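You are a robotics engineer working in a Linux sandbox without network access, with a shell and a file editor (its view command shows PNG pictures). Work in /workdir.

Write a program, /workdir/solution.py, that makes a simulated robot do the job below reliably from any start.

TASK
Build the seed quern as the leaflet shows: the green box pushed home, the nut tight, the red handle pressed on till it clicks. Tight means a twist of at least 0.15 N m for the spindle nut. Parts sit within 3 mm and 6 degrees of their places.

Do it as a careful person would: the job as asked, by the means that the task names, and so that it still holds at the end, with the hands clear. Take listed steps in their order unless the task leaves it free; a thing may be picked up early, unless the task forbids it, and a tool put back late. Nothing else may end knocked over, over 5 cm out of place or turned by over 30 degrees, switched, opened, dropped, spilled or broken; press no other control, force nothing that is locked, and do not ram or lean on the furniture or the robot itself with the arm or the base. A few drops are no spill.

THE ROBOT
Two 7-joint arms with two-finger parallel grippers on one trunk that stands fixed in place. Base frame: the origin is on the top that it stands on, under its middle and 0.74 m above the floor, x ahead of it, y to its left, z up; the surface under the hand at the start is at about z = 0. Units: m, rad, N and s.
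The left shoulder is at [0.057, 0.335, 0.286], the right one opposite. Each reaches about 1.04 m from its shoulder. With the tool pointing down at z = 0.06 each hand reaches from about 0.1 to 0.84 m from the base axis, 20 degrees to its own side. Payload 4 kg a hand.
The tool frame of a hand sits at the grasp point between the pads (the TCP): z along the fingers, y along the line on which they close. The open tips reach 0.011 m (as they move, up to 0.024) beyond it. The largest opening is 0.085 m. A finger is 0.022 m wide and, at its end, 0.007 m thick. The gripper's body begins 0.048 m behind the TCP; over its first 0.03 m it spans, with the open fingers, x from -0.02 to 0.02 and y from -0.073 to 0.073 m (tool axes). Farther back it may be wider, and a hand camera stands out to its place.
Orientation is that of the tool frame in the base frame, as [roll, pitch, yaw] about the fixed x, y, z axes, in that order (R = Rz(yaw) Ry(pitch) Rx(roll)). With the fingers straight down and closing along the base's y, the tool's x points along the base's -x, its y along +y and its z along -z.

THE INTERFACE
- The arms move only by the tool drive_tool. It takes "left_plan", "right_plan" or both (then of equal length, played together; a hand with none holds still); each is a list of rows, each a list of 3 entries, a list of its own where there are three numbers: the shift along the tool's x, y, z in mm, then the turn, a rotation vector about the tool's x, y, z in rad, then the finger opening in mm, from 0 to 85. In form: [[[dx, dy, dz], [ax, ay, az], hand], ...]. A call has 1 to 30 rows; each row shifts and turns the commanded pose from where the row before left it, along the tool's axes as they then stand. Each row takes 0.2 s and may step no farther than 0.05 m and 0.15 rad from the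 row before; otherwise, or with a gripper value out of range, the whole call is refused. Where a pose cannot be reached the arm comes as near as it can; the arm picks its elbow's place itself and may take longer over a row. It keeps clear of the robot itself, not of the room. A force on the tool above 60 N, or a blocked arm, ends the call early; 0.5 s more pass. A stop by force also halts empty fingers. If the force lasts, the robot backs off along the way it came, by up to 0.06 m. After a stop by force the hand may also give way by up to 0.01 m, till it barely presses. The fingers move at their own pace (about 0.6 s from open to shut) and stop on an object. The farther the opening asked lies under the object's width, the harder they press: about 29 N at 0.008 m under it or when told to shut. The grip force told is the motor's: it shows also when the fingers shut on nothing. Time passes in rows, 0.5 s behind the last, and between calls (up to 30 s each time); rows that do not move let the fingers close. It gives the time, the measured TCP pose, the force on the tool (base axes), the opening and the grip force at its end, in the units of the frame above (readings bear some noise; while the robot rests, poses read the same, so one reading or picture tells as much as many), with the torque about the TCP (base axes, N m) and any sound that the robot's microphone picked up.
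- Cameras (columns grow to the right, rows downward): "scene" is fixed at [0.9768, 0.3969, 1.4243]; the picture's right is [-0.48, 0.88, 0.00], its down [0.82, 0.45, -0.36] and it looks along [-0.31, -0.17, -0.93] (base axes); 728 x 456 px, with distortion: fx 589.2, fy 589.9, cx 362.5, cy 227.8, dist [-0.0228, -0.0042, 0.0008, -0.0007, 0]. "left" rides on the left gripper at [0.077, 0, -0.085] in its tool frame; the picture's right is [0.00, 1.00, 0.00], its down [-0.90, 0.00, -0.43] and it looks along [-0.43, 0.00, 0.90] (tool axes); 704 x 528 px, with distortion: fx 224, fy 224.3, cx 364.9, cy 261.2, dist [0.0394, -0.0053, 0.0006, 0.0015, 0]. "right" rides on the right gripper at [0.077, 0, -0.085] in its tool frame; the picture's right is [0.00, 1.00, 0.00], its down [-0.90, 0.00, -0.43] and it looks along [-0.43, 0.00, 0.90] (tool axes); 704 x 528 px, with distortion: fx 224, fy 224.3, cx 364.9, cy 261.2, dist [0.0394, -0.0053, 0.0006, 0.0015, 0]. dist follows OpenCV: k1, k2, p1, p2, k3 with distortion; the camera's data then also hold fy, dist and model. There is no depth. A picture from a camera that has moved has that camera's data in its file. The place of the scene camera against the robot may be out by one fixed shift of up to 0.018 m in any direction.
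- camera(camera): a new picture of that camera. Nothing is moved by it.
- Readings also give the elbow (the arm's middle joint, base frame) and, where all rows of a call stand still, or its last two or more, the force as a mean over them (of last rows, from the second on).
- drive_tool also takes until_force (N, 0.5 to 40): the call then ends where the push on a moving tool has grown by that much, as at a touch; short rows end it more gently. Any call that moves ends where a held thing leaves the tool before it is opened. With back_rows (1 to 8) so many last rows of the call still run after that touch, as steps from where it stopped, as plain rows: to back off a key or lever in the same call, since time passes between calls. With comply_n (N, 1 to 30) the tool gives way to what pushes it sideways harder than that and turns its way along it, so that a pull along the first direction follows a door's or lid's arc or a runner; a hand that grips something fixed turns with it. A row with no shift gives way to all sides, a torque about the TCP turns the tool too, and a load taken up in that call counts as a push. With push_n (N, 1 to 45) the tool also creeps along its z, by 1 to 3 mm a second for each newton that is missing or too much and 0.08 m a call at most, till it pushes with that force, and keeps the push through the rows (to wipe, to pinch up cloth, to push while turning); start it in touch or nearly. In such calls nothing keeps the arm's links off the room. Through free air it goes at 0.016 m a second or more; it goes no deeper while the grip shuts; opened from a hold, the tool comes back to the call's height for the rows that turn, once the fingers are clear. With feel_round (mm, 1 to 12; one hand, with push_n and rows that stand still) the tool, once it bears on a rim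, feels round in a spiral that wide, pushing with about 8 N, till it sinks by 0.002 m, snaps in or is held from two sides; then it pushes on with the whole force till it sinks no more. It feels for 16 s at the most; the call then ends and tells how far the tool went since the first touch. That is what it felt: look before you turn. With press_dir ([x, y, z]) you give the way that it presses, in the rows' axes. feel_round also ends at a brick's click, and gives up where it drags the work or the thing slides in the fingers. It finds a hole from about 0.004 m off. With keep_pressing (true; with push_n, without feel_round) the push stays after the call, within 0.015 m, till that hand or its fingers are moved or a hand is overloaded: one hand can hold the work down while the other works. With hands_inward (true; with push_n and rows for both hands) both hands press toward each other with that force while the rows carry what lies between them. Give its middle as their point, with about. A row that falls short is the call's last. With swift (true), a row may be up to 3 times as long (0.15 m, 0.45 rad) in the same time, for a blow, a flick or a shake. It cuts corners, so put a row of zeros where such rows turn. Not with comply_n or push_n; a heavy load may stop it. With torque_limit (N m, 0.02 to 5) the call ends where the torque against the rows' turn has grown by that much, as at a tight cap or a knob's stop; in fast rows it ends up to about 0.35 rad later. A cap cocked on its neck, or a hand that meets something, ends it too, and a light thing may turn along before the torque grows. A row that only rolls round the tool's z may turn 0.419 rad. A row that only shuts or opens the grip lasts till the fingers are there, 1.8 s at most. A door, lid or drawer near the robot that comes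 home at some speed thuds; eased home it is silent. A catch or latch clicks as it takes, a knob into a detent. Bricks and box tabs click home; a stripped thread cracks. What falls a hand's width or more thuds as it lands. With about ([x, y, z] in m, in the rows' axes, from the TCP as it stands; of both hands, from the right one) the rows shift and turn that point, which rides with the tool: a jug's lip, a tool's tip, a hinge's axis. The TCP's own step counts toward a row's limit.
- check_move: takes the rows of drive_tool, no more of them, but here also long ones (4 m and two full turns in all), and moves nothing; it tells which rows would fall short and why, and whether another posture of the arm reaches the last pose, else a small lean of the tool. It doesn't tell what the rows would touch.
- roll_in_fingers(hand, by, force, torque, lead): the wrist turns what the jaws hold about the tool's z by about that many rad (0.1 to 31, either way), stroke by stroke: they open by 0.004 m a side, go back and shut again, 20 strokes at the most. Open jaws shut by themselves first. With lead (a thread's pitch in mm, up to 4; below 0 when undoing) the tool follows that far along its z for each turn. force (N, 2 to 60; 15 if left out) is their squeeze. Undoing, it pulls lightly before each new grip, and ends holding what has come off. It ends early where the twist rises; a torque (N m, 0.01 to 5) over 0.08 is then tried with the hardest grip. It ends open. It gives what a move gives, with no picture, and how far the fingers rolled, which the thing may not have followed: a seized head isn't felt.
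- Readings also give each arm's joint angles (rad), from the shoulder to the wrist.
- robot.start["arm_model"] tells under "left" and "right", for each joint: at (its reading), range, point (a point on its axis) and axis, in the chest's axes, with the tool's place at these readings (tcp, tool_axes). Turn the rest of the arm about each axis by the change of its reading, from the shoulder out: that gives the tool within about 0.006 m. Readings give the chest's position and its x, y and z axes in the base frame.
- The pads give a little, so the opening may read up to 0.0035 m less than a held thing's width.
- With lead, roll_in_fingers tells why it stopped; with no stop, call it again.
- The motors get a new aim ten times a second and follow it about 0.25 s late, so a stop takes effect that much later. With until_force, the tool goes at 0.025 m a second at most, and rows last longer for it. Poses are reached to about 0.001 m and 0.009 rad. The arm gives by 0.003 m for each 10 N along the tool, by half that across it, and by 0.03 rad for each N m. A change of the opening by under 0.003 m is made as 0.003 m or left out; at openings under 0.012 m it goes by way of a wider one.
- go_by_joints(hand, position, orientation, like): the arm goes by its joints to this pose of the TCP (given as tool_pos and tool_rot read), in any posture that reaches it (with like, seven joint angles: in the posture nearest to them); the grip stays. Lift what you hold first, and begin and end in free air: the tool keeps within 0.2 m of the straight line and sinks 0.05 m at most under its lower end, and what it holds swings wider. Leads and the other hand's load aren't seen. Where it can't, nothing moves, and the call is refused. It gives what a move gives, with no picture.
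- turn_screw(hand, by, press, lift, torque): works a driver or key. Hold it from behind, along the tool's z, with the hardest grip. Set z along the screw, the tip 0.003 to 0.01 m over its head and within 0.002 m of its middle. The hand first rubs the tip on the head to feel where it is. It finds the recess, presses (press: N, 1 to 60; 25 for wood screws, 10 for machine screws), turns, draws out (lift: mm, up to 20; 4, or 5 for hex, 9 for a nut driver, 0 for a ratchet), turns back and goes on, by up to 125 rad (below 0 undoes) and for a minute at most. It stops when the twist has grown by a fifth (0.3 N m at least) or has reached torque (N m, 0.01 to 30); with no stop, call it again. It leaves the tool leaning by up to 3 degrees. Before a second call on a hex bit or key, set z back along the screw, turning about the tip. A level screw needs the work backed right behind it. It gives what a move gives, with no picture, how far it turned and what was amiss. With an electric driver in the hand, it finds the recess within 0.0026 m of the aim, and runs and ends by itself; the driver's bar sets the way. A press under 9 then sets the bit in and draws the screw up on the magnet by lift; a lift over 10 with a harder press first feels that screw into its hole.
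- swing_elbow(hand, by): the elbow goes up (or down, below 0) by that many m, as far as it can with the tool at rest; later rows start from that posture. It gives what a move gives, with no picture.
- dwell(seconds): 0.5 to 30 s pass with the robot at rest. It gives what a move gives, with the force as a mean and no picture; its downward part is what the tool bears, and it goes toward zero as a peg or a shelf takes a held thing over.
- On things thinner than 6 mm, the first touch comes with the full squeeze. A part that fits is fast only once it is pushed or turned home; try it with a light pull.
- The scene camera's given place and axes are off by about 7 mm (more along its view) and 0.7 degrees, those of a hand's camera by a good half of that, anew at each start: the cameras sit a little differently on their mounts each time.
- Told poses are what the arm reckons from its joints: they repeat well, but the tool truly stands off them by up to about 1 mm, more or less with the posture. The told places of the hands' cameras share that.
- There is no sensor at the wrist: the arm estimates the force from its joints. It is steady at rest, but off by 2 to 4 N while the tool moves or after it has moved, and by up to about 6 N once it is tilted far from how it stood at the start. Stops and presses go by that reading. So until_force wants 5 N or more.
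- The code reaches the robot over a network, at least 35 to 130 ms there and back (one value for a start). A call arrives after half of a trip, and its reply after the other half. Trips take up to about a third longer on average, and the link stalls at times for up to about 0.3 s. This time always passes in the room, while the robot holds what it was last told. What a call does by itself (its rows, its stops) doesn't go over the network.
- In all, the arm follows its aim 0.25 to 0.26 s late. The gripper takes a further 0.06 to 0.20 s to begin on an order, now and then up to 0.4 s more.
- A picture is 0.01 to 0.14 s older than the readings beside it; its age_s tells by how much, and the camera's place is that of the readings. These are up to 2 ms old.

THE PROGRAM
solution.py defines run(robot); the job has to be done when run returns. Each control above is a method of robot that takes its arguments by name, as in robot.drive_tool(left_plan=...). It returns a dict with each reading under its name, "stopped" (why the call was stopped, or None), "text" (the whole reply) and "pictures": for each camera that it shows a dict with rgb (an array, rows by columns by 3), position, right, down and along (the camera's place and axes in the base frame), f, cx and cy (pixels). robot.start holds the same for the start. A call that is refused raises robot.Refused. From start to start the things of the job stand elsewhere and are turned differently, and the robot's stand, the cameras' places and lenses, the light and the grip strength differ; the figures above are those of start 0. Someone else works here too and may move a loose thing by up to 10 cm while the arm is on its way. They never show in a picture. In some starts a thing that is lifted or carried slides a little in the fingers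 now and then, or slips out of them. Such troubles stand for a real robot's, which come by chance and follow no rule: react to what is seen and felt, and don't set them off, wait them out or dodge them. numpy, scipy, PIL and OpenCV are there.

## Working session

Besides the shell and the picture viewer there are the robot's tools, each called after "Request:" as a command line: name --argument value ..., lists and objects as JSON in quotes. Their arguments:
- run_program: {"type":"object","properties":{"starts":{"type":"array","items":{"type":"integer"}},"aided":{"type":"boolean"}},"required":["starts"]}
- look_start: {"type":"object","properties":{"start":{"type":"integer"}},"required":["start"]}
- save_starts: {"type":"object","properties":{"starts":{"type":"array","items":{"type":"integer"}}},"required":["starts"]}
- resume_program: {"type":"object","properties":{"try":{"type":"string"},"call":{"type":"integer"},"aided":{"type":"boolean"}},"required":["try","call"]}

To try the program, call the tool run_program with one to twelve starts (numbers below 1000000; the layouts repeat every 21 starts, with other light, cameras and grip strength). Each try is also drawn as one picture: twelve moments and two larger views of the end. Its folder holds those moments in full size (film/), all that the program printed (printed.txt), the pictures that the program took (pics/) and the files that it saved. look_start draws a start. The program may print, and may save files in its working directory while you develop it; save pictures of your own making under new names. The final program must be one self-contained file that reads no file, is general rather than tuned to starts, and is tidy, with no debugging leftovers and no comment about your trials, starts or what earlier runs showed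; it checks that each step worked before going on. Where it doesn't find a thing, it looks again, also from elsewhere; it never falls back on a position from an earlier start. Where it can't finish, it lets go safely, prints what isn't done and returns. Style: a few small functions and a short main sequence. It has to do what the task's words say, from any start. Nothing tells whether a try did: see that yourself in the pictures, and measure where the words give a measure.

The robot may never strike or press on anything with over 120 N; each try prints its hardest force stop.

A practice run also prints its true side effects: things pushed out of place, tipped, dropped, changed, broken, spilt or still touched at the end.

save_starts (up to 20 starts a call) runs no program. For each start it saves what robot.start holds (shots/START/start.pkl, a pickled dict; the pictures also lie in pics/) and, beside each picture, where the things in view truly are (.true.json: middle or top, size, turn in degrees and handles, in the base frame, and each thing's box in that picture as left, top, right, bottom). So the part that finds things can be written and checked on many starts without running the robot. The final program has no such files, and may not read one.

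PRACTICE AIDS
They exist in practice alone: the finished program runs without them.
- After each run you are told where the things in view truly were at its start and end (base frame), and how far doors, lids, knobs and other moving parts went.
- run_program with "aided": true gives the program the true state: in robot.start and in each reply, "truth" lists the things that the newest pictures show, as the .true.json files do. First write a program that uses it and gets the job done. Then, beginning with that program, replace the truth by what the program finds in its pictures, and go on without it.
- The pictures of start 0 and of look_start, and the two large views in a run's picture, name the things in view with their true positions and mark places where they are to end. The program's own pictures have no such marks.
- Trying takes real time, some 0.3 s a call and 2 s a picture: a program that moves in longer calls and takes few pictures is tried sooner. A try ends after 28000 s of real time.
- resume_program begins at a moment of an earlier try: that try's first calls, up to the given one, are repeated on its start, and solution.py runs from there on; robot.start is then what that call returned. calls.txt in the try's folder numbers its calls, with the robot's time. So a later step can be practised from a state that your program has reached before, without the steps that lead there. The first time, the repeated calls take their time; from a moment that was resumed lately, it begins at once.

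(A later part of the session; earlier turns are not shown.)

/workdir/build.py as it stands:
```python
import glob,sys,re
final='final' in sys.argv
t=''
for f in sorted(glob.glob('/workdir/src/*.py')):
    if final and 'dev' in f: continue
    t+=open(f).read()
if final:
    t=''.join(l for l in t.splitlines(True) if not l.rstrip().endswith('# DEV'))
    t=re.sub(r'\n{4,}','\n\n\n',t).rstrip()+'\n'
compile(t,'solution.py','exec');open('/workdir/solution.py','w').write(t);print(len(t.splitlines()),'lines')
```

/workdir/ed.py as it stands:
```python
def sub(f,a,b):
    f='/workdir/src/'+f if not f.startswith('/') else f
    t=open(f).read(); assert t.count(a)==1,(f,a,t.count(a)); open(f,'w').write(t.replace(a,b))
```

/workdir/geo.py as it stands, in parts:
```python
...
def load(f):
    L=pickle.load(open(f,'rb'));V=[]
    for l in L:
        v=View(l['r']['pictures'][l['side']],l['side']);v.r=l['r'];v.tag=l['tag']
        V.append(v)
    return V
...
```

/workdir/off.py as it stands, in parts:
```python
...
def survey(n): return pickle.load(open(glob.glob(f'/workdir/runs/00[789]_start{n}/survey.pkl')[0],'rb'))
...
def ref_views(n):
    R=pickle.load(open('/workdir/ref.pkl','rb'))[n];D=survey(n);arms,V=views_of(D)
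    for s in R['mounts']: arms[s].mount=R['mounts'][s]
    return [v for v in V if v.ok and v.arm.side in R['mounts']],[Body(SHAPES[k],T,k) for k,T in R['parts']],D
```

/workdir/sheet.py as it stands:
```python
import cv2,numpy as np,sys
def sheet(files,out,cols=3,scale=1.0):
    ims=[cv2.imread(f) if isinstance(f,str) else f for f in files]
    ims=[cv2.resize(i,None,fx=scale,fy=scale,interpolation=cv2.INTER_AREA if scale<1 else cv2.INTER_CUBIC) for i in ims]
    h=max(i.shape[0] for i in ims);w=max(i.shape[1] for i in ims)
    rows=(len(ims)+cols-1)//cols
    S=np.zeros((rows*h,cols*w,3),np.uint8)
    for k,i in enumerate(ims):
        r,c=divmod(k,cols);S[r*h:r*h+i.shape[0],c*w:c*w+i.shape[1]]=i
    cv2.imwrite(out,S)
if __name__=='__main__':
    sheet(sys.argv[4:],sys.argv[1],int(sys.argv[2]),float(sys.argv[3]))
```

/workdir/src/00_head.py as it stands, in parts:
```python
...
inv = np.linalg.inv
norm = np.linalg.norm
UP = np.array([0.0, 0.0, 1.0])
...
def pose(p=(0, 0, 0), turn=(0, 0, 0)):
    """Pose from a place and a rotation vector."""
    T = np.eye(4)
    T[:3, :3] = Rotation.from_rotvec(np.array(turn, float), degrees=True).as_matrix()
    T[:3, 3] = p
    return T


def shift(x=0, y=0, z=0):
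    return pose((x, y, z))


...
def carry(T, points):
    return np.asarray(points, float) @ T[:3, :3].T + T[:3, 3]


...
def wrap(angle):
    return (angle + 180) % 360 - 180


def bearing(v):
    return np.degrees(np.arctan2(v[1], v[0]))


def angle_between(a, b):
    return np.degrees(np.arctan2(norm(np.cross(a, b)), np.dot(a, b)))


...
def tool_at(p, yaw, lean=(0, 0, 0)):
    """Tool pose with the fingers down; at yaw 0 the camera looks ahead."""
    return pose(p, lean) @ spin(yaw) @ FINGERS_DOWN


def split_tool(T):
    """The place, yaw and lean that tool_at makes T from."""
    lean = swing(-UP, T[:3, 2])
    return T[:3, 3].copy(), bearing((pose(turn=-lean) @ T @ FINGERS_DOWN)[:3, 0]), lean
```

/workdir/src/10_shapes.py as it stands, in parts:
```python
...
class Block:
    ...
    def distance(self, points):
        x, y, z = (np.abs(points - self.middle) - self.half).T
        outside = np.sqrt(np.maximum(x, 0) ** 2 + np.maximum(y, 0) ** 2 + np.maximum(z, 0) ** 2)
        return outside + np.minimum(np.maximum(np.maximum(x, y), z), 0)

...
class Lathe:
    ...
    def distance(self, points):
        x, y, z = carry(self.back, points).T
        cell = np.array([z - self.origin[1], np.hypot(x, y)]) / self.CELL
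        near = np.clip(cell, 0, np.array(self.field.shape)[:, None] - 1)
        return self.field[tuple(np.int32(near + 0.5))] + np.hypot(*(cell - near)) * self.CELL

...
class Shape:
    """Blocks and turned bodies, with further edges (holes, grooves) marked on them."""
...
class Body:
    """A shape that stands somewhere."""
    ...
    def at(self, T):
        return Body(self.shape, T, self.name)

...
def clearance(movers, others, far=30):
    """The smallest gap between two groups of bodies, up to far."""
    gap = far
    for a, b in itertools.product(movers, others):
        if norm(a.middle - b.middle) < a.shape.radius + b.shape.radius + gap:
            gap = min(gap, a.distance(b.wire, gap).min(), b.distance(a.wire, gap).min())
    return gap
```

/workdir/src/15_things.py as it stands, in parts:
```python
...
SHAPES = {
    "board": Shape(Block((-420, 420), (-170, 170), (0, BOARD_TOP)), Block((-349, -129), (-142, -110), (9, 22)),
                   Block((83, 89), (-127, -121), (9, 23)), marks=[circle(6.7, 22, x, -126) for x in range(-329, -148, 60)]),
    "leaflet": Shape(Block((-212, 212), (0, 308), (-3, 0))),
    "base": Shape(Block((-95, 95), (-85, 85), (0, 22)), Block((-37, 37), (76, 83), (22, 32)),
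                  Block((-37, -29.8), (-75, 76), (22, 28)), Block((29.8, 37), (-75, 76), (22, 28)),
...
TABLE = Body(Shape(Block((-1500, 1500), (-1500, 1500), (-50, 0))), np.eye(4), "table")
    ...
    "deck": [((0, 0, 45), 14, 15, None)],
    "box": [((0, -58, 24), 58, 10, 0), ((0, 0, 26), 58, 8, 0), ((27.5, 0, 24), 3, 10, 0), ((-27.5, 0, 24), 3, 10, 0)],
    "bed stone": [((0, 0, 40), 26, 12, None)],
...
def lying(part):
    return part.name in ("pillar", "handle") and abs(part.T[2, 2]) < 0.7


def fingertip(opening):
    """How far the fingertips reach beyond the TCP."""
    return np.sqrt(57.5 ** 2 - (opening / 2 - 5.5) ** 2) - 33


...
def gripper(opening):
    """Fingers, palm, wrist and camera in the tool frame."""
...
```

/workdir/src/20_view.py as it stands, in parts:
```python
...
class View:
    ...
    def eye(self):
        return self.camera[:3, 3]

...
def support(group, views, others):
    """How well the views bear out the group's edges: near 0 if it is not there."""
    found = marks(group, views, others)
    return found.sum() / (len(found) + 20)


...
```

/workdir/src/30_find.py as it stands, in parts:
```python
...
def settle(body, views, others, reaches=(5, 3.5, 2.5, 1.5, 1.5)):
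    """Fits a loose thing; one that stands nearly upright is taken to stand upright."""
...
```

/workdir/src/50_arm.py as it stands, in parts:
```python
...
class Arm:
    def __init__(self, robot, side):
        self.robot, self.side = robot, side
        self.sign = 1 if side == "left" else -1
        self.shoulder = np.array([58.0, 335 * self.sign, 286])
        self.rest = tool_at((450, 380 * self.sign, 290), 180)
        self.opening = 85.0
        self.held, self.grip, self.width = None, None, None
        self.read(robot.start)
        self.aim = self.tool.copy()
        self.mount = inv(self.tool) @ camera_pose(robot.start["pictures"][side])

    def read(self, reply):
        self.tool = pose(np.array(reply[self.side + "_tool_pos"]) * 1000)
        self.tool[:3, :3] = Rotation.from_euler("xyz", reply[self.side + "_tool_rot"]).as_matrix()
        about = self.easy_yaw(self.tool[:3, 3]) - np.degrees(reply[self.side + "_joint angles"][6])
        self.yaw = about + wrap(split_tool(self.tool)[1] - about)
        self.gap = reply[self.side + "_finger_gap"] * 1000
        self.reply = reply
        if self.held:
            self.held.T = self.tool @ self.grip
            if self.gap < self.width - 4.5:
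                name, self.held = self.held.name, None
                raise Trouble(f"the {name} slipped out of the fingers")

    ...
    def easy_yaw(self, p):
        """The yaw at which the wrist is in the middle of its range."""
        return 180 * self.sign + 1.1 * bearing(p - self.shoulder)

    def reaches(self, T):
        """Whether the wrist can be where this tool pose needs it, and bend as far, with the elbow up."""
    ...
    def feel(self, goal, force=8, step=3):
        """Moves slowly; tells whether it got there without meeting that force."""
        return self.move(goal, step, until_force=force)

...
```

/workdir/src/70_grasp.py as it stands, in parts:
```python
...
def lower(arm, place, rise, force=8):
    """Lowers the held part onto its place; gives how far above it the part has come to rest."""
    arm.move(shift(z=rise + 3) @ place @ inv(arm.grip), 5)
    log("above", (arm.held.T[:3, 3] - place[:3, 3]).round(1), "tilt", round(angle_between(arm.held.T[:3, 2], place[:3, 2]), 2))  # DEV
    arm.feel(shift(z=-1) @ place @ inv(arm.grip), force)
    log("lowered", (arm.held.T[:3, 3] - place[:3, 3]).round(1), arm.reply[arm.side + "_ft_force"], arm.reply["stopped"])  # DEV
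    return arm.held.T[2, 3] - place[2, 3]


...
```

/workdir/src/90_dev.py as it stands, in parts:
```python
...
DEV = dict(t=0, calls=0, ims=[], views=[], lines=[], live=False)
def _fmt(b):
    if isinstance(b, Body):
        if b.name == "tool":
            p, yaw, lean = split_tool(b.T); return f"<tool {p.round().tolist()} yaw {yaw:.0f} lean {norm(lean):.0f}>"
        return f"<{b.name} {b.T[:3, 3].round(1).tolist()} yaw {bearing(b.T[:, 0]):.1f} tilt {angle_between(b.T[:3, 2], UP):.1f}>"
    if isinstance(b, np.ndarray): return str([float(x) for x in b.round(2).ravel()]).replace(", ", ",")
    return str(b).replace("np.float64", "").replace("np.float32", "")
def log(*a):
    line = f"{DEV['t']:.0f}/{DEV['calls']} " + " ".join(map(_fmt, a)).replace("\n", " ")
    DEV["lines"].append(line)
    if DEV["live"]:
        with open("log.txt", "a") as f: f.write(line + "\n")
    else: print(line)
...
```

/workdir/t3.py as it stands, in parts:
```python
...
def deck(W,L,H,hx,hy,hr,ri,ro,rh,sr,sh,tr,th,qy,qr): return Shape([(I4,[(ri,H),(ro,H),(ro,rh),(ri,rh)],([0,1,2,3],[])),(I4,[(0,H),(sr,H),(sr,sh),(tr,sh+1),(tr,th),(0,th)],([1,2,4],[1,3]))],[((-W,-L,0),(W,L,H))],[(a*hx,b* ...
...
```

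```bash
cd /workdir && python3 - <<'E'
from ed import sub
sub('50_arm.py','''self.easy_yaw(self.tool[:3, 3]) - np.degrees(''','''self.easy_yaw(self.tool[:3, 3]) - self.sign * np.degrees(''')
E
python3 build.py
```

```text
1330 lines
```

Request:
run_program --starts '[1]' --aided true

```text
start 1: the program crashed; ended at 114 s after 38 calls; force stops 0; side effects: none; picture: runs/012_start1/film.png
truly, at the start (base frame, m): quern base middle [0.497, -0.009, 0.026], turned 91.0 degrees; pillar middle [0.624, -0.044, 0.045], turned -145.0 degrees; pillar middle [0.681, -0.383, 0.045], turned -10.0 degrees; pillar middle [0.627, -0.087, 0.045], turned 80.0 degrees; pillar middle [0.601, -0.326, 0.045], turned -142.0 degrees; meal scoop box middle [0.457, 0.15, 0.026], turned 91.0 degrees; quern deck middle [0.45, -0.295, 0.047], turned 90.0 degrees; bed stone middle [0.393, 0.299, 0.036], turned 3.0 degrees; runner stone middle [0.57, 0.369, 0.027], turned -41.0 degrees; hopper middle [0.636, 0.196, 0.031], turned -140.0 degrees; spindle nut middle [0.678, -0.058, 0.016], turned -134.0 degrees; turning handle middle [0.623, 0.122, 0.018], turned -80.0 degrees; seed quern leaflet middle [0.203, 0.042, 0.133], turned 93.0 degrees; seed quern parts board middle [0.517, -0.008, 0.011], turned 91.0 degrees
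truly, at the end (base frame, m): quern base middle [0.497, -0.009, 0.026], turned 91.0 degrees; pillar middle [0.624, -0.044, 0.045], turned -145.0 degrees; pillar middle [0.681, -0.383, 0.045], turned -10.0 degrees; pillar middle [0.627, -0.087, 0.045], turned 80.0 degrees; pillar middle [0.601, -0.326, 0.045], turned -142.0 degrees; meal scoop box middle [0.457, 0.15, 0.026], turned 91.0 degrees; quern deck middle [0.45, -0.295, 0.047], turned 90.0 degrees; bed stone middle [0.393, 0.299, 0.036], turned 3.0 degrees; runner stone middle [0.57, 0.369, 0.027], turned -41.0 degrees; hopper middle [0.636, 0.196, 0.031], turned -140.0 degrees; spindle nut middle [0.678, -0.058, 0.016], turned -134.0 degrees; turning handle middle [0.623, 0.122, 0.018], turned -80.0 degrees; sponge middle [0.365, 0.655, 0.156]; seed quern parts board middle [0.517, -0.008, 0.011], turned 91.0 degrees
114/38 examined [0.7,0.65] <pillar [680.5, -383.5, 9.5] yaw -3.6 tilt 0.0> moved [-0.5,-0.3,0.9]
Traceback (most recent call last):
  File "solution.py", line 1278, in run
    step(bench)
    ~~~~^^^^^^^
  File "solution.py", line 1166, in fit_pillar
    install(bench, pillar, lambda: all_round(base.T @ shift(*corner, 11)), 11)
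    ~~~~~~~^^^^^^^^^^^^^^^^^^^^^^^^^^^^^^^^^^^^^^^^^^^^^^^^^^^^^^^^^^^^^^^^^^^
  File "solution.py", line 1138, in install
    arm = fetch(bench, part, places)
  File "solution.py", line 1081, in fetch
    grasp = best_grasp(bench, arm, part, lambda grip, width: best_placing(bench, arm, part, grip, width, places())[0])
  File "solution.py", line 966, in best_grasp
    for cost, T, width in sorted(grasps(arm, part), key=lambda grasp: grasp[0]):
                          ~~~~~~^^^^^^^^^^^^^^^^^^^^^^^^^^^^^^^^^^^^^^^^^^^^^^^
  File "solution.py", line 937, in grasps
    for rank, (point, width, depth, axis) in enumerate(GRIPS["lying " * lying(part) + part.name]):
                                                             ~~~~~~~~~^~~~~~~~~~~~~
TypeError: can't multiply sequence by non-int of type 'numpy.bool'
```

```bash
cd /workdir && cat runs/012_start1/log.txt; cat off.py; python3 - <<'E'
from ed import sub
sub('15_things.py','''    return part.name in ("pillar", "handle") and abs(part.T[2, 2]) < 0.7''','''    return part.name in ("pillar", "handle") and bool(abs(part.T[2, 2]) < 0.7)''')
E
python3 build.py
```

```text
48/19 way round base [411.0,132.0]
72/26 calibrated right <base [496.8, -9.0, 9.0] yaw 91.3 tilt 0.0> [(0.77), (0.82), (0.84), (0.84)] [3.8,4.0,0.4]
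87/33 calibrated left <base [495.9, -9.1, 9.0] yaw 91.0 tilt 0.0> [(0.76), (0.81), (0.81), (0.82)] [1.5,-3.5,0.1]
87/33 spotted 0.77 <deck [449.4, -295.1, 8.8] yaw 89.8 tilt 0.0>
87/33 way round box [72.0,26.0]
87/33 spotted 0.64 <box [448.4, 150.3, 9.1] yaw 91.1 tilt 0.0>
87/33 spotted 0.74 <runner [570.0, 367.7, 10.5] yaw 0.5 tilt 0.0>
87/33 spotted 0.75 <bed stone [392.3, 298.7, 9.8] yaw -0.9 tilt 0.0>
87/33 spotted 0.78 <hopper [634.9, 195.3, 9.8] yaw -2.7 tilt 0.0>
87/33 way round handle [61.0,30.0]
87/33 spotted 0.5 <handle [615.0, 155.3, 18.8] yaw -83.0 tilt 89.2>
87/33 spotted 0.64 <pillar [623.2, -44.4, 9.6] yaw 0.1 tilt 0.0>
87/33 spotted 0.63 <pillar [625.8, -87.7, 9.1] yaw -0.2 tilt 0.0>
87/33 spotted 0.62 <pillar [601.3, -325.9, 9.2] yaw 1.2 tilt 0.0>
87/33 spotted 0.5 <pillar [680.9, -383.3, 8.6] yaw -2.8 tilt 0.0>
87/33 spotted 0.7 <nut [676.7, -58.4, 9.7] yaw -0.7 tilt 0.0>
87/33 board <board [515.8, -9.4, -0.6] yaw 91.1 tilt 0.0> <leaflet [297.9, 47.7, 4.8] yaw 92.6 tilt 61.5> <rack [515.8, -9.4, -0.6] yaw 91.1 tilt 0.0>
87/33 STEP fit_pillar
114/38 examined [0.7,0.65] <pillar [680.5, -383.5, 9.5] yaw -3.6 tilt 0.0> moved [-0.5,-0.3,0.9]
114/38 END real 111 cpu 27 rasp(bench, arm, part, lambda grip, width: best_placing(bench, arm, part, grip, width, places())[0])   File "solution.py", line 966, in best_grasp     for cost, T, width in sorted(grasps(arm, part), key=lambda grasp: grasp[0]):                           ~~~~~~^^^^^^^^^^^^^^^^^^^^^^^^^^^^^^^^^^^^^^^^^^^^^^^   File "solution.py", line 937, in grasps     for rank, (point, width, depth, axis) in enumerate(GRIPS["lying " * lying(part) + part.name]):                                                              ~~~~~~~~~^~~~~~~~~~~~~ TypeError: can't multiply sequence by non-int of type 'numpy.bool' 
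# offline helpers: load the src modules and recorded surveys
import glob,pickle,types,sys,time
from sheet import sheet
for f in sorted(glob.glob('/workdir/src/*.py')): exec(compile(open(f).read(),f,'exec'),globals())
def survey(n): return pickle.load(open(glob.glob(f'/workdir/runs/00[789]_start{n}/survey.pkl')[0],'rb'))
NAMES={'quern base':'base','pillar':'pillar','meal scoop box':'box','quern deck':'deck','bed stone':'bed stone','runner stone':'runner','hopper':'hopper','spindle nut':'nut','turning handle':'handle'}
NOM=pose((77,0,-85));NOM[:3,:3]=np.array([(0,1,0),(-.9028,0,-.43),(-.43,0,.9028)]).T
def views_of(D,mode='tool'):
    arms={s:types.SimpleNamespace(side=s,mount=NOM.copy(),gap=85,tool=None) for s in('left','right')};V=[]
    for l in D['log']:
        a=arms[l['side']];a.tool=l['tool'].copy();C=camera_pose(l['pic'])@inv(NOM)
        if mode=='cam': a.tool=C
        if mode=='mix': a.tool[:3,:3]=C[:3,:3]
        v=View(l['pic'],a);v.tag=l['tag'];v.ok=norm((inv(l['goal'])@l['tool'])[:3,3])<5 and norm(turn_of(inv(l['goal'])@l['tool']))<3;V.append(v)
    return arms,V
def ref_views(n):
    R=pickle.load(open('/workdir/ref.pkl','rb'))[n];D=survey(n);arms,V=views_of(D)
    for s in R['mounts']: arms[s].mount=R['mounts'][s]
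    return [v for v in V if v.ok and v.arm.side in R['mounts']],[Body(SHAPES[k],T,k) for k,T in R['parts']],D
1330 lines
```

Request:
run_program --starts '[1]' --aided true

```text
start 1: the program ran to its end; ended at 251 s after 139 calls; force stops 0; side effects: none; picture: runs/013_start1/film.png
truly, at the start (base frame, m): quern base middle [0.497, -0.009, 0.026], turned 91.0 degrees; pillar middle [0.624, -0.044, 0.045], turned -145.0 degrees; pillar middle [0.681, -0.383, 0.045], turned -10.0 degrees; pillar middle [0.627, -0.087, 0.045], turned 80.0 degrees; pillar middle [0.601, -0.326, 0.045], turned -142.0 degrees; meal scoop box middle [0.457, 0.15, 0.026], turned 91.0 degrees; quern deck middle [0.45, -0.295, 0.047], turned 90.0 degrees; bed stone middle [0.393, 0.299, 0.036], turned 3.0 degrees; runner stone middle [0.57, 0.369, 0.027], turned -41.0 degrees; hopper middle [0.636, 0.196, 0.031], turned -140.0 degrees; spindle nut middle [0.678, -0.058, 0.016], turned -134.0 degrees; turning handle middle [0.623, 0.122, 0.018], turned -80.0 degrees; seed quern leaflet middle [0.203, 0.042, 0.133], turned 93.0 degrees; seed quern parts board middle [0.517, -0.008, 0.011], turned 91.0 degrees
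truly, at the end (base frame, m): quern base middle [0.497, -0.009, 0.026], turned 91.0 degrees; pillar middle [0.556, 0.067, 0.056], turned -133.0 degrees; pillar middle [0.439, -0.085, 0.056], turned 34.0 degrees; pillar middle [0.559, -0.082, 0.056], turned 70.0 degrees; pillar middle [0.436, 0.065, 0.056], turned -100.0 degrees; meal scoop box middle [0.457, 0.15, 0.026], turned 91.0 degrees; quern deck middle [0.497, -0.008, 0.119], turned 91.0 degrees; bed stone middle [0.393, 0.299, 0.036], turned 3.0 degrees; runner stone middle [0.571, 0.369, 0.027], turned -41.0 degrees; hopper middle [0.636, 0.196, 0.031], turned -140.0 degrees; spindle nut middle [0.678, -0.058, 0.016], turned -134.0 degrees; turning handle middle [0.621, 0.122, 0.018], turned -167.0 degrees; seed quern parts board middle [0.517, -0.008, 0.011], turned 91.0 degrees; seed quern leaflet middle [0.203, 0.042, 0.133], turned 93.0 degrees
Not done: the box cannot be grasped
251/139 examined [0.69,0.59] <box [447.7, 150.4, 7.8] yaw 90.7 tilt 0.0> moved [-0.7,-0.5,-0.7]
```

```bash
cd /workdir && tail -n +17 runs/013_start1/log.txt; python3 sheet.py v/a.png 8 0.5 runs/013_start1/show/*.jpg
```

```text
87/33 board <board [516.5, -9.5, -0.7] yaw 91.1 tilt 0.0> <leaflet [295.9, 47.7, 2.1] yaw 93.7 tilt 58.8> <rack [516.5, -9.5, -0.7] yaw 91.1 tilt 0.0>
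87/33 STEP fit_pillar
114/38 examined [0.7,0.65] <pillar [680.1, -383.4, 9.7] yaw -2.5 tilt 0.0> moved [-0.9,0.3,0.9]
117/40 take right 0.7 [0.1,-0.1,-0.0] opening 46 cost 0.1 <tool [680.0, -383.0, 72.0] yaw 172 lean 0>
120/41 at grasp [-1.1,0.8,0.6]
122/44 held pillar 0.54 moved [-1.0,0.6,1.2] [0.5,0.4,-0.2] gap 22.1
126/46 held pillar 0.5 moved [-0.2,-0.0,0.4] [0.2,0.2,-0.1] gap 22.1
126/46 quern 0.81 [0.7,-0.2,0.3] 0.29
129/49 held pillar 0.52 moved [0.0,-0.0,0.1] [0.0,0.2,-0.0] gap 22.1
129/49 quern 0.85 [0.0,0.2,-0.3] 0.0
130/50 above [0.5,-0.1,14.2] tilt 0.2
132/51 lowered [-0.2,0.2,-0.7] [-0.8, 3.9, 0.3] None
135/54 confirm pillar 0.69 [0.3,0.2,0.3] [0.0,-0.0,0.0]
135/54 STEP fit_pillar
141/58 examined [0.71,0.65] <pillar [601.0, -326.2, 9.9] yaw -0.4 tilt 0.0> moved [-0.8,-0.1,0.2]
144/60 take right 0.7 [0.0,0.1,-0.1] opening 46 cost 0.1 <tool [601.0, -326.0, 72.0] yaw -174 lean 0>
147/61 at grasp [0.2,-0.1,0.0]
150/64 held pillar 0.51 moved [-0.1,0.1,0.4] [0.3,0.1,0.0] gap 21.6
154/66 held pillar 0.51 moved [-0.4,-0.0,0.7] [0.1,0.2,-0.0] gap 21.6
154/66 quern 0.81 [0.4,0.1,-0.1] 0.01
157/69 held pillar 0.54 moved [-0.1,0.0,0.3] [0.1,0.3,-0.0] gap 21.6
157/69 quern 0.82 [-0.1,-0.1,0.2] -0.03
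158/70 above [-0.0,0.1,13.7] tilt 0.19
160/71 lowered [0.3,-0.0,-0.7] [-2.1, 2.3, 0.4] None
162/74 confirm pillar 0.69 [0.5,0.2,0.3] [0.0,-0.0,0.0]
162/74 STEP fit_pillar
169/78 examined [0.7,0.69] <pillar [626.6, -87.5, 9.9] yaw 0.8 tilt 0.0> moved [-0.1,0.0,0.6]
172/80 take right 0.69 [-0.1,0.1,-0.0] opening 46 cost 1.1 <tool [627.0, -88.0, 72.0] yaw -137 lean 0>
175/81 at grasp [-0.3,0.3,0.4]
177/84 held pillar 0.52 moved [-0.7,0.5,1.0] [0.4,0.3,-0.1] gap 21.6
180/86 held pillar 0.54 moved [-0.1,-0.1,0.2] [0.1,0.1,-0.0] gap 21.6
180/86 quern 0.8 [-0.3,0.1,-0.3] 0.07
182/89 held pillar 0.53 moved [-0.1,0.0,0.2] [0.0,0.2,-0.0] gap 21.6
182/89 quern 0.79 [-0.2,0.2,0.2] -0.02
184/90 above [0.5,-0.2,14.4] tilt 0.13
186/91 lowered [0.3,0.0,-0.2] [-1.3, 3.4, 2.9] None
188/94 confirm pillar 0.71 [0.8,0.2,0.5] [0.0,-0.0,0.0]
188/94 STEP fit_pillar
195/98 examined [0.73,0.71] <pillar [623.5, -44.4, 10.1] yaw -0.5 tilt 0.0> moved [-0.4,0.2,1.0]
197/100 take right 0.71 [0.2,-0.3,0.1] opening 46 cost 0.0 <tool [623.0, -44.0, 72.0] yaw -151 lean 0>
200/101 at grasp [0.3,-0.1,0.2]
203/104 held pillar 0.53 moved [-0.4,0.1,0.9] [0.3,0.1,-0.0] gap 22.1
206/106 held pillar 0.5 moved [0.2,-0.0,-0.4] [0.1,-0.1,-0.0] gap 22.1
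206/106 quern 0.75 [0.5,-0.2,-0.1] -0.03
208/109 held pillar 0.47 moved [-0.0,-0.0,0.2] [0.0,0.2,-0.0] gap 22.1
208/109 quern 0.71 [-0.1,-0.0,0.1] 0.02
209/110 above [-0.4,0.1,13.3] tilt 0.06
211/111 lowered [-0.3,-0.1,0.5] [-0.8, 2.7, 3.5] None
214/114 confirm pillar 0.71 [-0.3,-0.2,0.5] [0.0,0.0,0.0]
214/114 STEP fit_deck
220/118 examined [0.8,0.81] <deck [449.7, -294.8, 8.8] yaw 89.7 tilt 0.0> moved [-0.1,-0.0,0.3]
224/120 take right 0.8 [-0.3,-0.3,-0.0] opening 38 cost 0.5 <tool [450.0, -295.0, 63.0] yaw -168 lean 0>
227/121 at grasp [0.3,-0.2,-0.1]
230/124 held deck 0.81 moved [0.1,-0.1,-0.3] [0.0,0.2,-0.0] gap 13.6
233/126 held deck 0.79 moved [-0.0,-0.0,-0.0] [-0.0,0.1,0.0] gap 13.6
233/126 quern 0.75 [-0.2,0.4,-0.1] -0.07
235/129 held deck 0.78 moved [0.0,-0.0,-0.0] [-0.0,-0.0,0.0] gap 13.6
235/129 quern 0.75 [-0.0,0.0,-0.0] -0.0
237/130 above [-0.1,-0.3,14.1] tilt 0.22
239/131 lowered [0.1,0.8,0.0] [-1.7, 4.0, -1.6] None
241/134 confirm deck 0.77 [0.1,0.5,0.2] [-0.0,-0.0,-0.2]
241/134 STEP slide_box
251/139 way round box [44.0,-3.0]
251/139 examined [0.69,0.59] <box [447.7, 150.4, 7.8] yaw 90.7 tilt 0.0> moved [-0.7,-0.5,-0.7]
251/139 END real 294 cpu 37 
```

View /workdir/runs/013_start1/film.png

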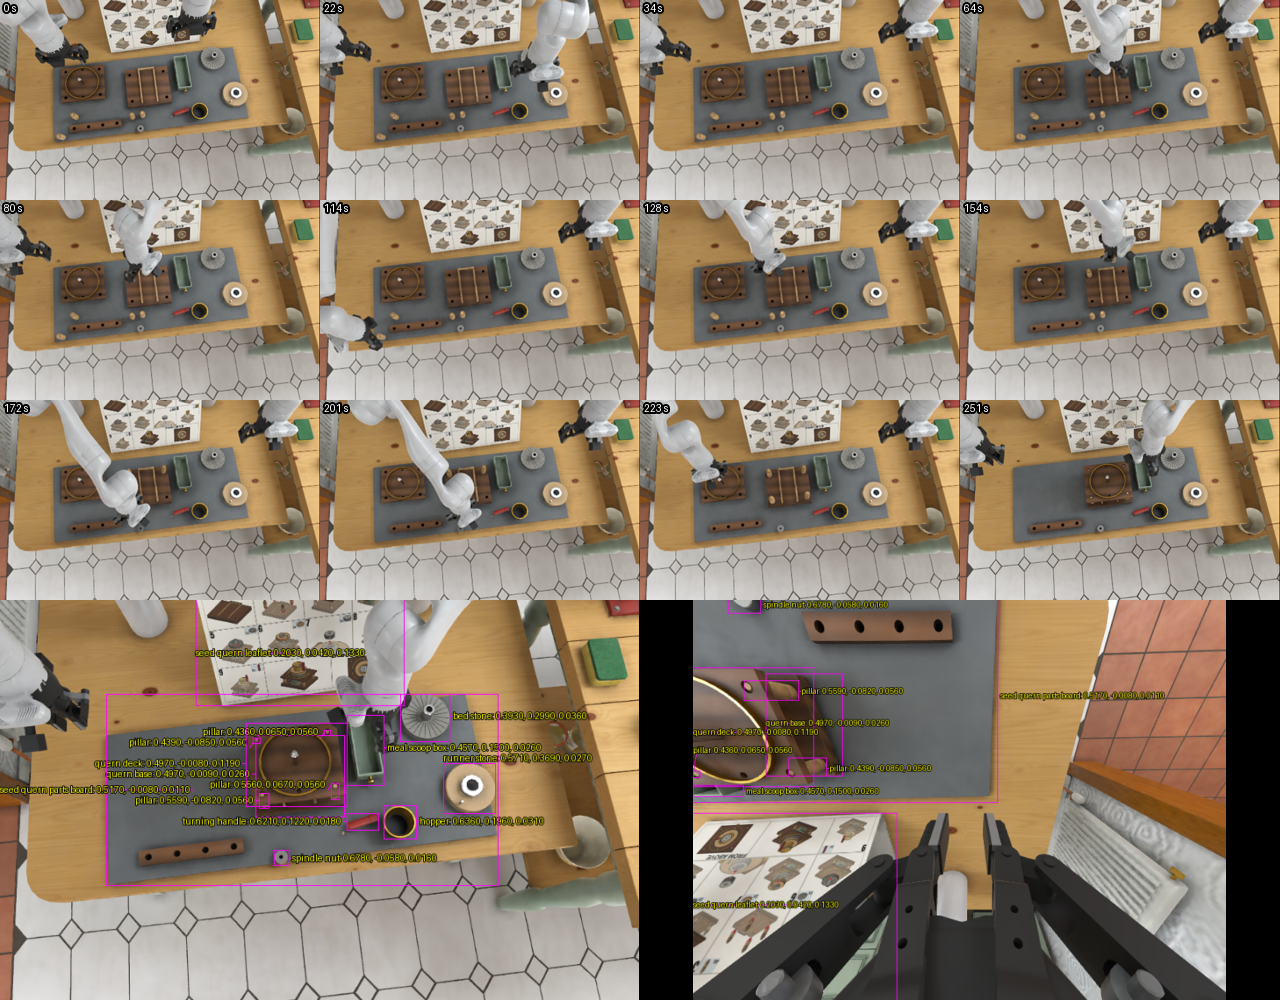

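```bash
cd /workdir && cat > t17.py <<'E'
from off import *
R=pickle.load(open('ref.pkl','rb'))
for n in range(21,42):
    print(n-21,[k for k,T in R[n]['parts']].__len__(), [ (k[:3],round(angle_between(T[:3,2],UP))) for k,T in R[n]['parts'] if angle_between(T[:3,2],UP)>3])
D=survey(21);print(D.keys());print(D['truth'][-2:] if isinstance(D['truth'],list) else D['truth'])
import json;print(json.load(open(glob.glob('shots/0/pics/*scene*true.json')[0]))[-3:] if glob.glob('shots/0/pics/*scene*true.json') else glob.glob('shots/0/*'))
E
python3 t17.py 2>&1 | cut -c1-1500; cat lay.py | head -40
```

```text
0 12 [('han', 89)]
1 12 [('han', 91)]
2 12 [('nut', 38), ('han', 90)]
3 12 [('pil', 95), ('hop', 15), ('han', 90)]
4 12 [('han', 91)]
5 12 [('pil', 83), ('nut', 34), ('han', 90)]
6 12 [('han', 88)]
7 12 [('pil', 90), ('han', 90)]
8 12 [('han', 90)]
9 12 [('nut', 38), ('han', 90)]
10 12 [('han', 91)]
11 12 [('han', 88)]
12 12 [('han', 90)]
13 12 [('han', 91)]
14 12 [('hop', 14), ('han', 90)]
15 12 [('han', 90)]
16 12 [('hop', 15), ('han', 91)]
17 12 [('pil', 90), ('han', 91)]
18 12 [('han', 89)]
19 12 [('han', 90)]
20 12 [('pil', 91), ('pil', 89), ('han', 89)]
dict_keys(['log', 'truth', 'scene'])
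[{'name': 'seed quern parts board', 'centre': [0.517, 0.114, 0.011], 'size': [0.84, 0.34, 0.022], 'yaw': 89.0, 'tilt': 0, 'foot_top_z': [0.0, 0.022]}, {'name': 'seed quern leaflet', 'centre': [0.188, 0.022, 0.133], 'size': [0.42, 0.193, 0.265], 'yaw': 93.0, 'tilt': 0, 'foot_top_z': [0.0, 0.265]}]
Traceback (most recent call last):
  File "/workdir/t17.py", line 6, in <module>
    import json;print(json.load(open(glob.glob('shots/0/pics/*scene*true.json')[0]))[-3:] if glob.glob('shots/0/pics/*scene*true.json') else glob.glob('shots/0/*'))
                      ~~~~~~~~~~~~~~~~~~~~~~~~~~~~~~~~~~~~~~~~~~~~~~~~~~~~~~~~~~~~~~^^^^^
KeyError: slice(-3, None, None)
import pickle,glob,numpy as np,cv2
from sheet import sheet
ims=[]
for n in range(21,42):
    D=pickle.load(open(glob.glob(f'runs/*start{n}/survey.pkl')[0],'rb'))
    tr=D['truth']
    im=np.full((400,640,3),255,np.uint8)
    def px(x,y): return (int(320-y*500+50),int(400-x*420*1.19+60))
    for t in tr:
        c=t['centre'];s=t['size'];a=np.radians(t['yaw']);R=np.array([[np.cos(a),-np.sin(a)],[np.sin(a),np.cos(a)]])
        col=(0,0,0)
        if t['name'] in('pillar','turning handle'):
            col=(0,0,255) if 'handle' in t['name'] else (0,140,200)
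            if t['tilt']>45: s=[s[0],s[2]]
        if t['name'] in('bed stone','runner stone','hopper','spindle nut') or (t['name']=='pillar' and t['tilt']<45):
            cv2.circle(im,px(c[0],c[1]),int(s[0]*250),col,1)
        else:
            P=np.array([[i*s[0]/2,j*s[1]/2] for i,j in((1,1),(1,-1),(-1,-1),(-1,1))])@R.T+c[:2]
            cv2.polylines(im,[np.int32([px(*p) for p in P])],True,col,1)
        if t['name'] in ('quern base','meal scoop box'):
            cv2.line(im,px(*c[:2]),px(*(np.array(c[:2])+R@[0,-.1])),(0,160,0),1)
        cv2.putText(im,t['name'].split()[-1 if 'quern' in t['name'] else 0][:3]+(str(t['tilt']) if t['tilt'] else ''),px(*c[:2]),0,.4,(255,0,0))
    cv2.putText(im,f'{n%21} n={len(tr)}',(5,20),0,.7,(0,0,0))
    ims.append(im)
sheet(ims[:12],'v/lay1.png',3);sheet(ims[12:],'v/lay2.png',3)
```

```bash
cd /workdir && cat > mkworld.py <<'E'
from off import *
W={}
for n in range(21,42):
    V,parts,D=ref_views(n)
    tr={t['name']:t for t in D['truth']}
    b=tr['seed quern parts board'];l=tr['seed quern leaflet']
    best=max((settle(Body(SHAPES['board'],pose((b['centre'][0]*1e3,b['centre'][1]*1e3,0),(0,0,b['yaw']+a)),'board'),V,[]) for a in (0,180)),key=lambda B:support([B],V,[]))
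    L=Body(SHAPES['leaflet'],pose((l['centre'][0]*1e3,l['centre'][1]*1e3,0),(0,0,l['yaw']))@shift(y=-95,z=3)@pose(turn=(59,0,0)),'leaflet')
    L=settle(L,V,[],(8,5,3,2))
    W[n-21]=[('board',best.T),('leaflet',L.T)]+[(p.name,p.T) for p in parts]
    print(n-21,_fmt(best),_fmt(L),round(support([L],V,[]),2),_fmt([p for p in parts if p.name=='base'][0]))
pickle.dump(W,open('world.pkl','wb'))
E
python3 mkworld.py
```

```text
Traceback (most recent call last):
  File "/workdir/mkworld.py", line 11, in <module>
    print(n-21,_fmt(best),_fmt(L),round(support([L],V,[]),2),_fmt([p for p in parts if p.name=='base'][0]))
               ^^^^
NameError: name '_fmt' is not defined
```

```bash
cd /workdir && sed -i 's/_fmt/fmt/g' mkworld.py src/90_dev.py && python3 mkworld.py
```

```text
0 <board [516.7, 113.3, 0.2] yaw 88.5 tilt 0.0> <leaflet [283.9, 28.4, 3.8] yaw 93.4 tilt 60.9> 0.84 <base [483.2, 116.7, 8.9] yaw 88.6 tilt 0.0>
1 <board [516.6, -8.9, -0.4] yaw 91.1 tilt 0.0> <leaflet [296.3, 47.7, 2.5] yaw 93.8 tilt 57.5> 0.8 <base [496.9, -8.5, 9.3] yaw 91.3 tilt 0.0>
2 <board [509.8, 13.4, -0.6] yaw 90.4 tilt 0.0> <leaflet [290.0, 33.9, 5.5] yaw 93.0 tilt 58.7> 0.81 <base [490.0, 14.1, 9.1] yaw 90.5 tilt 0.0>
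3 <board [508.1, -53.5, -1.0] yaw 90.4 tilt 0.0> <leaflet [284.0, -26.3, 5.4] yaw 93.3 tilt 58.7> 0.84 <base [467.0, -27.6, 9.0] yaw -177.9 tilt 0.0>
4 <board [508.0, -62.5, -1.3] yaw 90.2 tilt 0.0> <leaflet [289.5, 27.9, 4.4] yaw 93.5 tilt 60.1> 0.81 <base [488.6, -61.5, 9.0] yaw 90.2 tilt 0.0>
5 <board [506.8, 33.0, 0.0] yaw 89.4 tilt 0.0> <leaflet [286.7, 32.3, 6.5] yaw 87.8 tilt 54.6> 0.79 <base [487.2, 14.0, 9.1] yaw -4.5 tilt 0.0>
6 <board [519.2, -62.3, -0.2] yaw 88.7 tilt 0.0> <leaflet [284.5, -37.7, 5.0] yaw 87.3 tilt 60.4> 0.81 <base [499.8, -60.9, 9.2] yaw 88.7 tilt 0.0>
7 <board [472.1, -8.0, 0.2] yaw 89.4 tilt 0.0> <leaflet [257.8, 48.3, 3.3] yaw 92.3 tilt 56.6> 0.77 <base [452.2, -6.9, 9.2] yaw 89.5 tilt 0.0>
8 <board [474.5, 54.6, 0.1] yaw 88.8 tilt 0.0> <leaflet [267.1, -20.7, 5.5] yaw 88.7 tilt 55.9> 0.78 <base [455.0, 55.5, 9.2] yaw 88.9 tilt 0.0>
9 <board [509.5, 44.5, 0.2] yaw 90.0 tilt 0.0> <leaflet [283.9, -3.2, 4.8] yaw 82.6 tilt 56.3> 0.82 <base [464.9, 33.9, 9.0] yaw 23.4 tilt 0.0>
10 <board [510.8, -19.7, -0.3] yaw 89.2 tilt 0.0> <leaflet [304.7, -9.8, 5.8] yaw 92.8 tilt 61.1> 0.75 <base [491.3, -18.7, 9.4] yaw 89.3 tilt 0.0>
11 <board [509.6, 31.6, 0.1] yaw 88.9 tilt 0.0> <leaflet [276.4, -9.1, 2.7] yaw 92.5 tilt 56.4> 0.84 <base [490.0, 32.0, 9.3] yaw 89.1 tilt 0.0>
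12 <board [479.9, 37.2, -0.4] yaw 45.5 tilt 0.0> <leaflet [295.2, 188.7, 6.0] yaw 47.9 tilt 59.0> 0.85 <base [466.9, 51.6, 9.0] yaw 45.6 tilt 0.0>
13 <board [509.2, -55.6, -0.5] yaw 89.8 tilt 0.0> <leaflet [271.7, -34.7, 2.6] yaw 82.8 tilt 58.9> 0.78 <base [489.4, -55.0, 9.2] yaw 90.0 tilt 0.0>
14 <board [505.4, 47.2, 0.0] yaw 89.7 tilt 0.0> <leaflet [276.4, -14.8, 4.4] yaw 93.2 tilt 56.7> 0.85 <base [485.7, 47.8, 9.1] yaw 89.8 tilt 0.0>
15 <board [504.7, 33.9, 0.1] yaw 89.9 tilt 0.0> <leaflet [274.7, 62.8, 2.1] yaw 95.8 tilt 58.2> 0.82 <base [484.9, 34.4, 9.0] yaw 90.2 tilt 0.0>
16 <board [510.3, -53.7, -0.7] yaw 89.4 tilt 0.0> <leaflet [285.9, 0.9, 5.4] yaw 80.5 tilt 54.3> 0.75 <base [490.4, -52.8, 9.0] yaw 89.5 tilt 0.0>
17 <board [507.2, 51.2, -0.1] yaw 90.2 tilt 0.0> <leaflet [291.0, 30.6, 5.9] yaw 86.2 tilt 58.9> 0.75 <base [512.9, 18.6, 9.5] yaw -91.2 tilt 0.0>
18 <board [459.3, 94.1, -0.1] yaw 90.3 tilt 0.0> <leaflet [259.5, 9.1, 3.4] yaw 88.4 tilt 61.3> 0.73 <base [439.5, 95.1, 9.1] yaw 90.4 tilt 0.0>
19 <board [516.0, -52.3, -0.1] yaw 89.2 tilt 0.0> <leaflet [291.3, -50.3, 3.4] yaw 83.2 tilt 59.8> 0.78 <base [496.5, -51.0, 9.2] yaw 89.2 tilt 0.0>
20 <board [510.2, 44.3, 0.7] yaw 89.8 tilt 0.0> <leaflet [292.1, 32.6, 5.2] yaw 89.8 tilt 57.6> 0.81 <base [477.5, 34.7, 9.3] yaw 91.7 tilt 0.0>
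```

```bash
cd /workdir && python3 - <<'E'
from ed import sub
sub('15_things.py','''    "box": [((0, -58, 24), 58, 10, 0), ((0, 0, 26), 58, 8, 0), ((27.5, 0, 24), 3, 10, 0), ((-27.5, 0, 24), 3, 10, 0)],''',
'''    "box": [((x, y, 24), width, 10, 0) for y in (-58, 0) for x, width in ((0, 58), (27.5, 3), (-27.5, 3))],''')
E
cat > dry.py <<'E'
# dry run: fake kinematic robot, vision stubbed by the true world.  python3 dry.py [-v] layouts...
from off import *
import off,copy,traceback
G=off.__dict__
WORLD=pickle.load(open('/workdir/world.pkl','rb'))
class Refused(Exception): pass
class Fake:
    Refused=Refused
    def __init__(s,things):
        s.things=things;s.tool={a:tool_at((450,380*g,290),180) for a,g in(('left',1),('right',-1))};s.gap={'left':85,'right':85};s.held={'left':None,'right':None}
        s.tw={'left':0,'right':0};s.n=0;s.t=0;s.worst=[];s.maxtw=0;s.start=s.reply();s.start['pictures']={a:dict(position=[0,0,0],right=[1,0,0],down=[0,1,0],along=[0,0,1]) for a in s.tool}
    def easy(s,a,p): g=1 if a=='left' else -1;return 180*g+1.1*bearing(p-np.array([58,335*g,286]))
    def reply(s,text=''):
        r=dict(stopped=None,text=text,t=s.t)
        for a,T in s.tool.items():
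            r[a+'_tool_pos']=(T[:3,3]/1e3).tolist();r[a+'_tool_rot']=Rotation.from_matrix(T[:3,:3]).as_euler('xyz').tolist();r[a+'_finger_gap']=s.gap[a]/1e3
            r[a+'_joint angles']=[0]*6+[-np.radians(s.tw[a])*(1 if a=='left' else -1)];r[a+'_ft_force']=[0,0,0];r[a+'_mean force']=[0,0,0];r[a+'_moment']=[0,0,0]
        DEV['t']=s.t;DEV['calls']=s.n
        return r
    def put(s,a,T):
        s.tool[a]=T;p,yaw,lean=split_tool(T);s.tw[a]+=wrap(yaw-s.easy(a,p)-s.tw[a]);s.maxtw=max(s.maxtw,abs(s.tw[a]))
        if abs(s.tw[a])>172: s.note('twist',a,s.tw[a])
        arm=[x for x in DEV['bench'].arms if x.side==a][0]
        if not arm.reaches(T): s.note('reach',a,0)
        hand=[Body(gripper(round(s.gap[a])),T,'hand')];o='left' if a=='right' else 'right'
        h=s.held[a]
        if h: h[0].T=T@h[1]
        for th in s.things+[TABLE,Body(gripper(round(s.gap[o])),s.tool[o],'otherhand')]:
            if h and th is h[0]: continue
            c=clearance(hand,[th],5)
            if c<.8 and s.gap[a]>0 or c<-1.5: s.note('hand',th.name,c)
            if h and th.name!='otherhand':
                c=clearance([h[0]],[th],5)
                if c<-2.2: s.note(h[0].name,th.name,c)
    def note(s,a,b,c):
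        if not any(w[1:3]==(a,b) and w[0]>s.n-3 for w in s.worst): s.worst.append((s.n,a,b,round(float(c),1)));log('!!',a,b,round(c,1))
    def drive_tool(s,left_plan=None,right_plan=None,**o):
        a='left' if left_plan else 'right';rows=left_plan or right_plan;s.n+=1;assert len(rows)<=30
        for d,w,op in rows:
            if norm(d)>50 or norm(w)>.15 or not 0<=op<=85: raise Refused(f'row {d} {w} {op}')
            T=s.tool[a]@pose(d,np.degrees(w));s.t+=max(.2,norm(d)/25*('until_force' in o))
            if op>s.gap[a]: s.held[a]=None;s.gap[a]=op
            elif op<s.gap[a]-.5 and not s.held[a]:
                s.gap[a],s.held[a]=s.close(a,T,op)
            s.put(a,T)
        s.t+=.6
        return s.reply('click' if o.get('until_force',0)>10 or 'push_n' in o else '')
    def close(s,a,T,op):
        for g in np.arange(s.gap[a],op,-.5):
            tip=fingertip(g);P=carry(T,[(x,y*g/2,z) for x in np.arange(-11,12,1) for y in(-1,1) for z in np.arange(tip-20,tip+.1,1)])
            for th in s.things:
                if th.name not in('board','leaflet','base') and th.distance(P).min()<0: return g,(th,inv(T)@th.T)
        return op,None
    def go_by_joints(s,hand,position,orientation,like):
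        s.n+=1;s.t+=7;T=pose(np.array(position)*1e3);T[:3,:3]=Rotation.from_euler('xyz',orientation).as_matrix();s.tw[hand]=0;s.put(hand,T);return s.reply()
    def roll_in_fingers(s,hand,**o):
        s.n+=1;s.t+=40;nut=[t for t in s.things if t.name=='nut'][0];deck=[t for t in s.things if t.name=='deck'][0]
        dz=deck.T[2,3]+65-nut.T[2,3];nut.T=shift(z=dz)@nut.T;s.held[hand]=None;s.gap[hand]=38;s.put(hand,shift(z=dz)@s.tool[hand]);r=s.reply('the twist rose');r['stopped']='twist';return r
    def dwell(s,seconds): s.t+=seconds;return s.reply()
class FView:
    def __init__(s,arm): s.arm=arm;s.tool=arm.tool.copy();arm.robot.t+=.3
    def hide(s,*a): pass
def world(n):
    th=[Body(SHAPES[k],T.copy(),k) for k,T in WORLD[n]]
    for t in th:
        if t.name in('board','base') or (t.name!='leaflet' and angle_between(t.T[:3,2],UP)<4): t.T=pose((*t.T[:2,3],0 if t.name=='board' or t.T[2,3]<4 else 9),(0,0,bearing(t.T[:,0])))
    return th
def dry(things):
    R=Fake(things)
    def fsurvey(bench,*a):
        c=[t.at(t.T.copy()) for t in things];board=c[0]
        bench.board=board;bench.built=[t for t in c if t.name=='base'];bench.loose=[t for t in c[2:] if t.name!='base']
        bench.ground=[TABLE,Body(Shape(board.shape.pieces[0]),board.T)];bench.fixed=[c[1],Body(Shape(*board.shape.pieces[1:]),board.T,'rack')]
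    G.update(survey=fsurvey,settle=lambda b,*a,**k:b.at(b.T),refine=lambda b,*a,**k:b.at(b.T),nudge=lambda b,v:(1,b),align=lambda *a,**k:np.eye(4),support=lambda *a:.8,marks=lambda *a:np.full(200,.8),
        right_way_round=lambda b,*a:b,dev_start=lambda r:r,dev_end=lambda:0,show=lambda *a:0,nearest_views=lambda v,*a:v)
    Arm.look=lambda s:FView(s)
    def flog(*a):
        line=f"{DEV['t']:.0f}/{DEV['calls']} "+" ".join(map(fmt,a));DEV['lines'].append(line)
        if VERB and a[0] not in('held','quern','above','lowered','confirm','examined','at grasp','offered'): print(line[:170])
    G['log']=flog;globals()['log']=flog;DEV['lines']=[]
    try: G['run'](R)
    except Exception: print(traceback.format_exc()[-900:])
    return R
VERB='-v' in sys.argv
if __name__=='__main__':
    for n in [int(a) for a in sys.argv[1:] if a!='-v'] or range(21):
        t0=time.time();R=dry(world(n))
        print('==',n,'t',round(R.t),'cpu',round(time.time()-t0),'tw',round(R.maxtw),'parked',[l.split()[2] for l in DEV['lines'] if ' park ' in l],R.worst,flush=True)
E
python3 dry.py -v 1
```

```text
14/2 STEP fit_pillar
23/5 take right 0.8 [0.0,0.0,0.0] opening 46 cost 0.0 <tool [681.0, -383.0, 71.0] yaw 176 lean 0>
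37/12 !! pillar base -4.5
41/15 STEP fit_pillar
51/18 take right 0.8 [0.0,0.0,0.0] opening 46 cost 0.1 <tool [602.0, -325.0, 71.0] yaw 176 lean 0>
66/25 !! pillar base -4.5
70/28 STEP fit_pillar
80/31 take right 0.8 [0.0,0.0,0.0] opening 46 cost 0.4 <tool [626.0, -86.0, 71.0] yaw -130 lean 0>
93/38 !! pillar base -3.0
97/41 STEP fit_pillar
107/44 take right 0.8 [0.0,0.0,0.0] opening 46 cost 0.1 <tool [624.0, -44.0, 71.0] yaw -151 lean 0>
119/51 !! pillar base -4.5
124/54 STEP fit_deck
134/57 take right 0.8 [0.0,0.0,0.0] opening 38 cost 0.5 <tool [450.0, -294.0, 63.0] yaw -168 lean 0>
147/64 !! deck pillar -3.5
152/67 STEP slide_box
165/71 take left 0.8 [0.0,0.0,0.0] opening 27 cost 2.9 <tool [506.0, 179.0, 47.0] yaw -179 lean 0>
181/79 slid True [0.0,0.0,0.0] [0, 0, 0] None
185/80 slid True [0.0,0.0,0.0] [0, 0, 0] None
188/81 slid True [0.0,0.0,0.0] [0, 0, 0] None
189/82 slid True [0.0,0.0,0.0] [0, 0, 0] None
192/85 !! reach left 0
197/87 !! hand box -1.6
201/88 pushed True [0.0,1.0,0.0] [0, 0, 0] click
201/88 !! reach left 0
204/90 STEP fit_bed_stone
215/93 take left 0.8 [0.0,0.0,0.0] opening 50 cost 0.1 <tool [392.0, 299.0, 61.0] yaw 177 lean 0>
235/103 STEP fit_runner
249/106 take left 0.8 [0.0,0.0,0.0] opening 72 cost 3.0 <tool [570.0, 369.0, 53.0] yaw 97 lean 0>
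269/116 STEP screw_nut
283/120 take right 0.8 [0.0,0.0,0.0] opening 54 cost 0.1 <tool [678.0, -58.0, 36.0] yaw -152 lean 0>
283/120 !! hand box -0.1
296/128 CHECKPOINT nut
336/129 rolled [0.0,-0.0,64.0] the twist rose
339/131 STEP fit_hopper
352/135 take left 0.8 [0.0,0.0,0.0] opening 85 cost 0.0 <tool [636.0, 197.0, 56.0] yaw 166 lean 0>
369/145 STEP press_handle
379/148 take left 0.8 [0.0,0.0,0.0] opening 42 cost 2.4 <tool [621.0, 133.0, 36.0] yaw -77 lean 0>
416/164 CHECKPOINT handle
416/164 !! handle runner -3.8
420/165 pressed 8 [-0.0,-0.0,-4.0] 
421/166 pressed 15 [-0.0,-0.0,-4.0] click
== 1 t 428 cpu 5 tw 130 parked [] [(13, 'pillar', 'base', -4.5), (26, 'pillar', 'base', -4.5), (39, 'pillar', 'base', -3.0), (52, 'pillar', 'base', -4.5), (65, 'deck', 'pillar', -3.5), (86, 'reach', 'left', 0.0), (88, 'hand', 'box', -1.6), (89, 'reach', 'left', 0.0), (121, 'hand', 'box', -0.1), (165, 'handle', 'runner', -3.8)]
```

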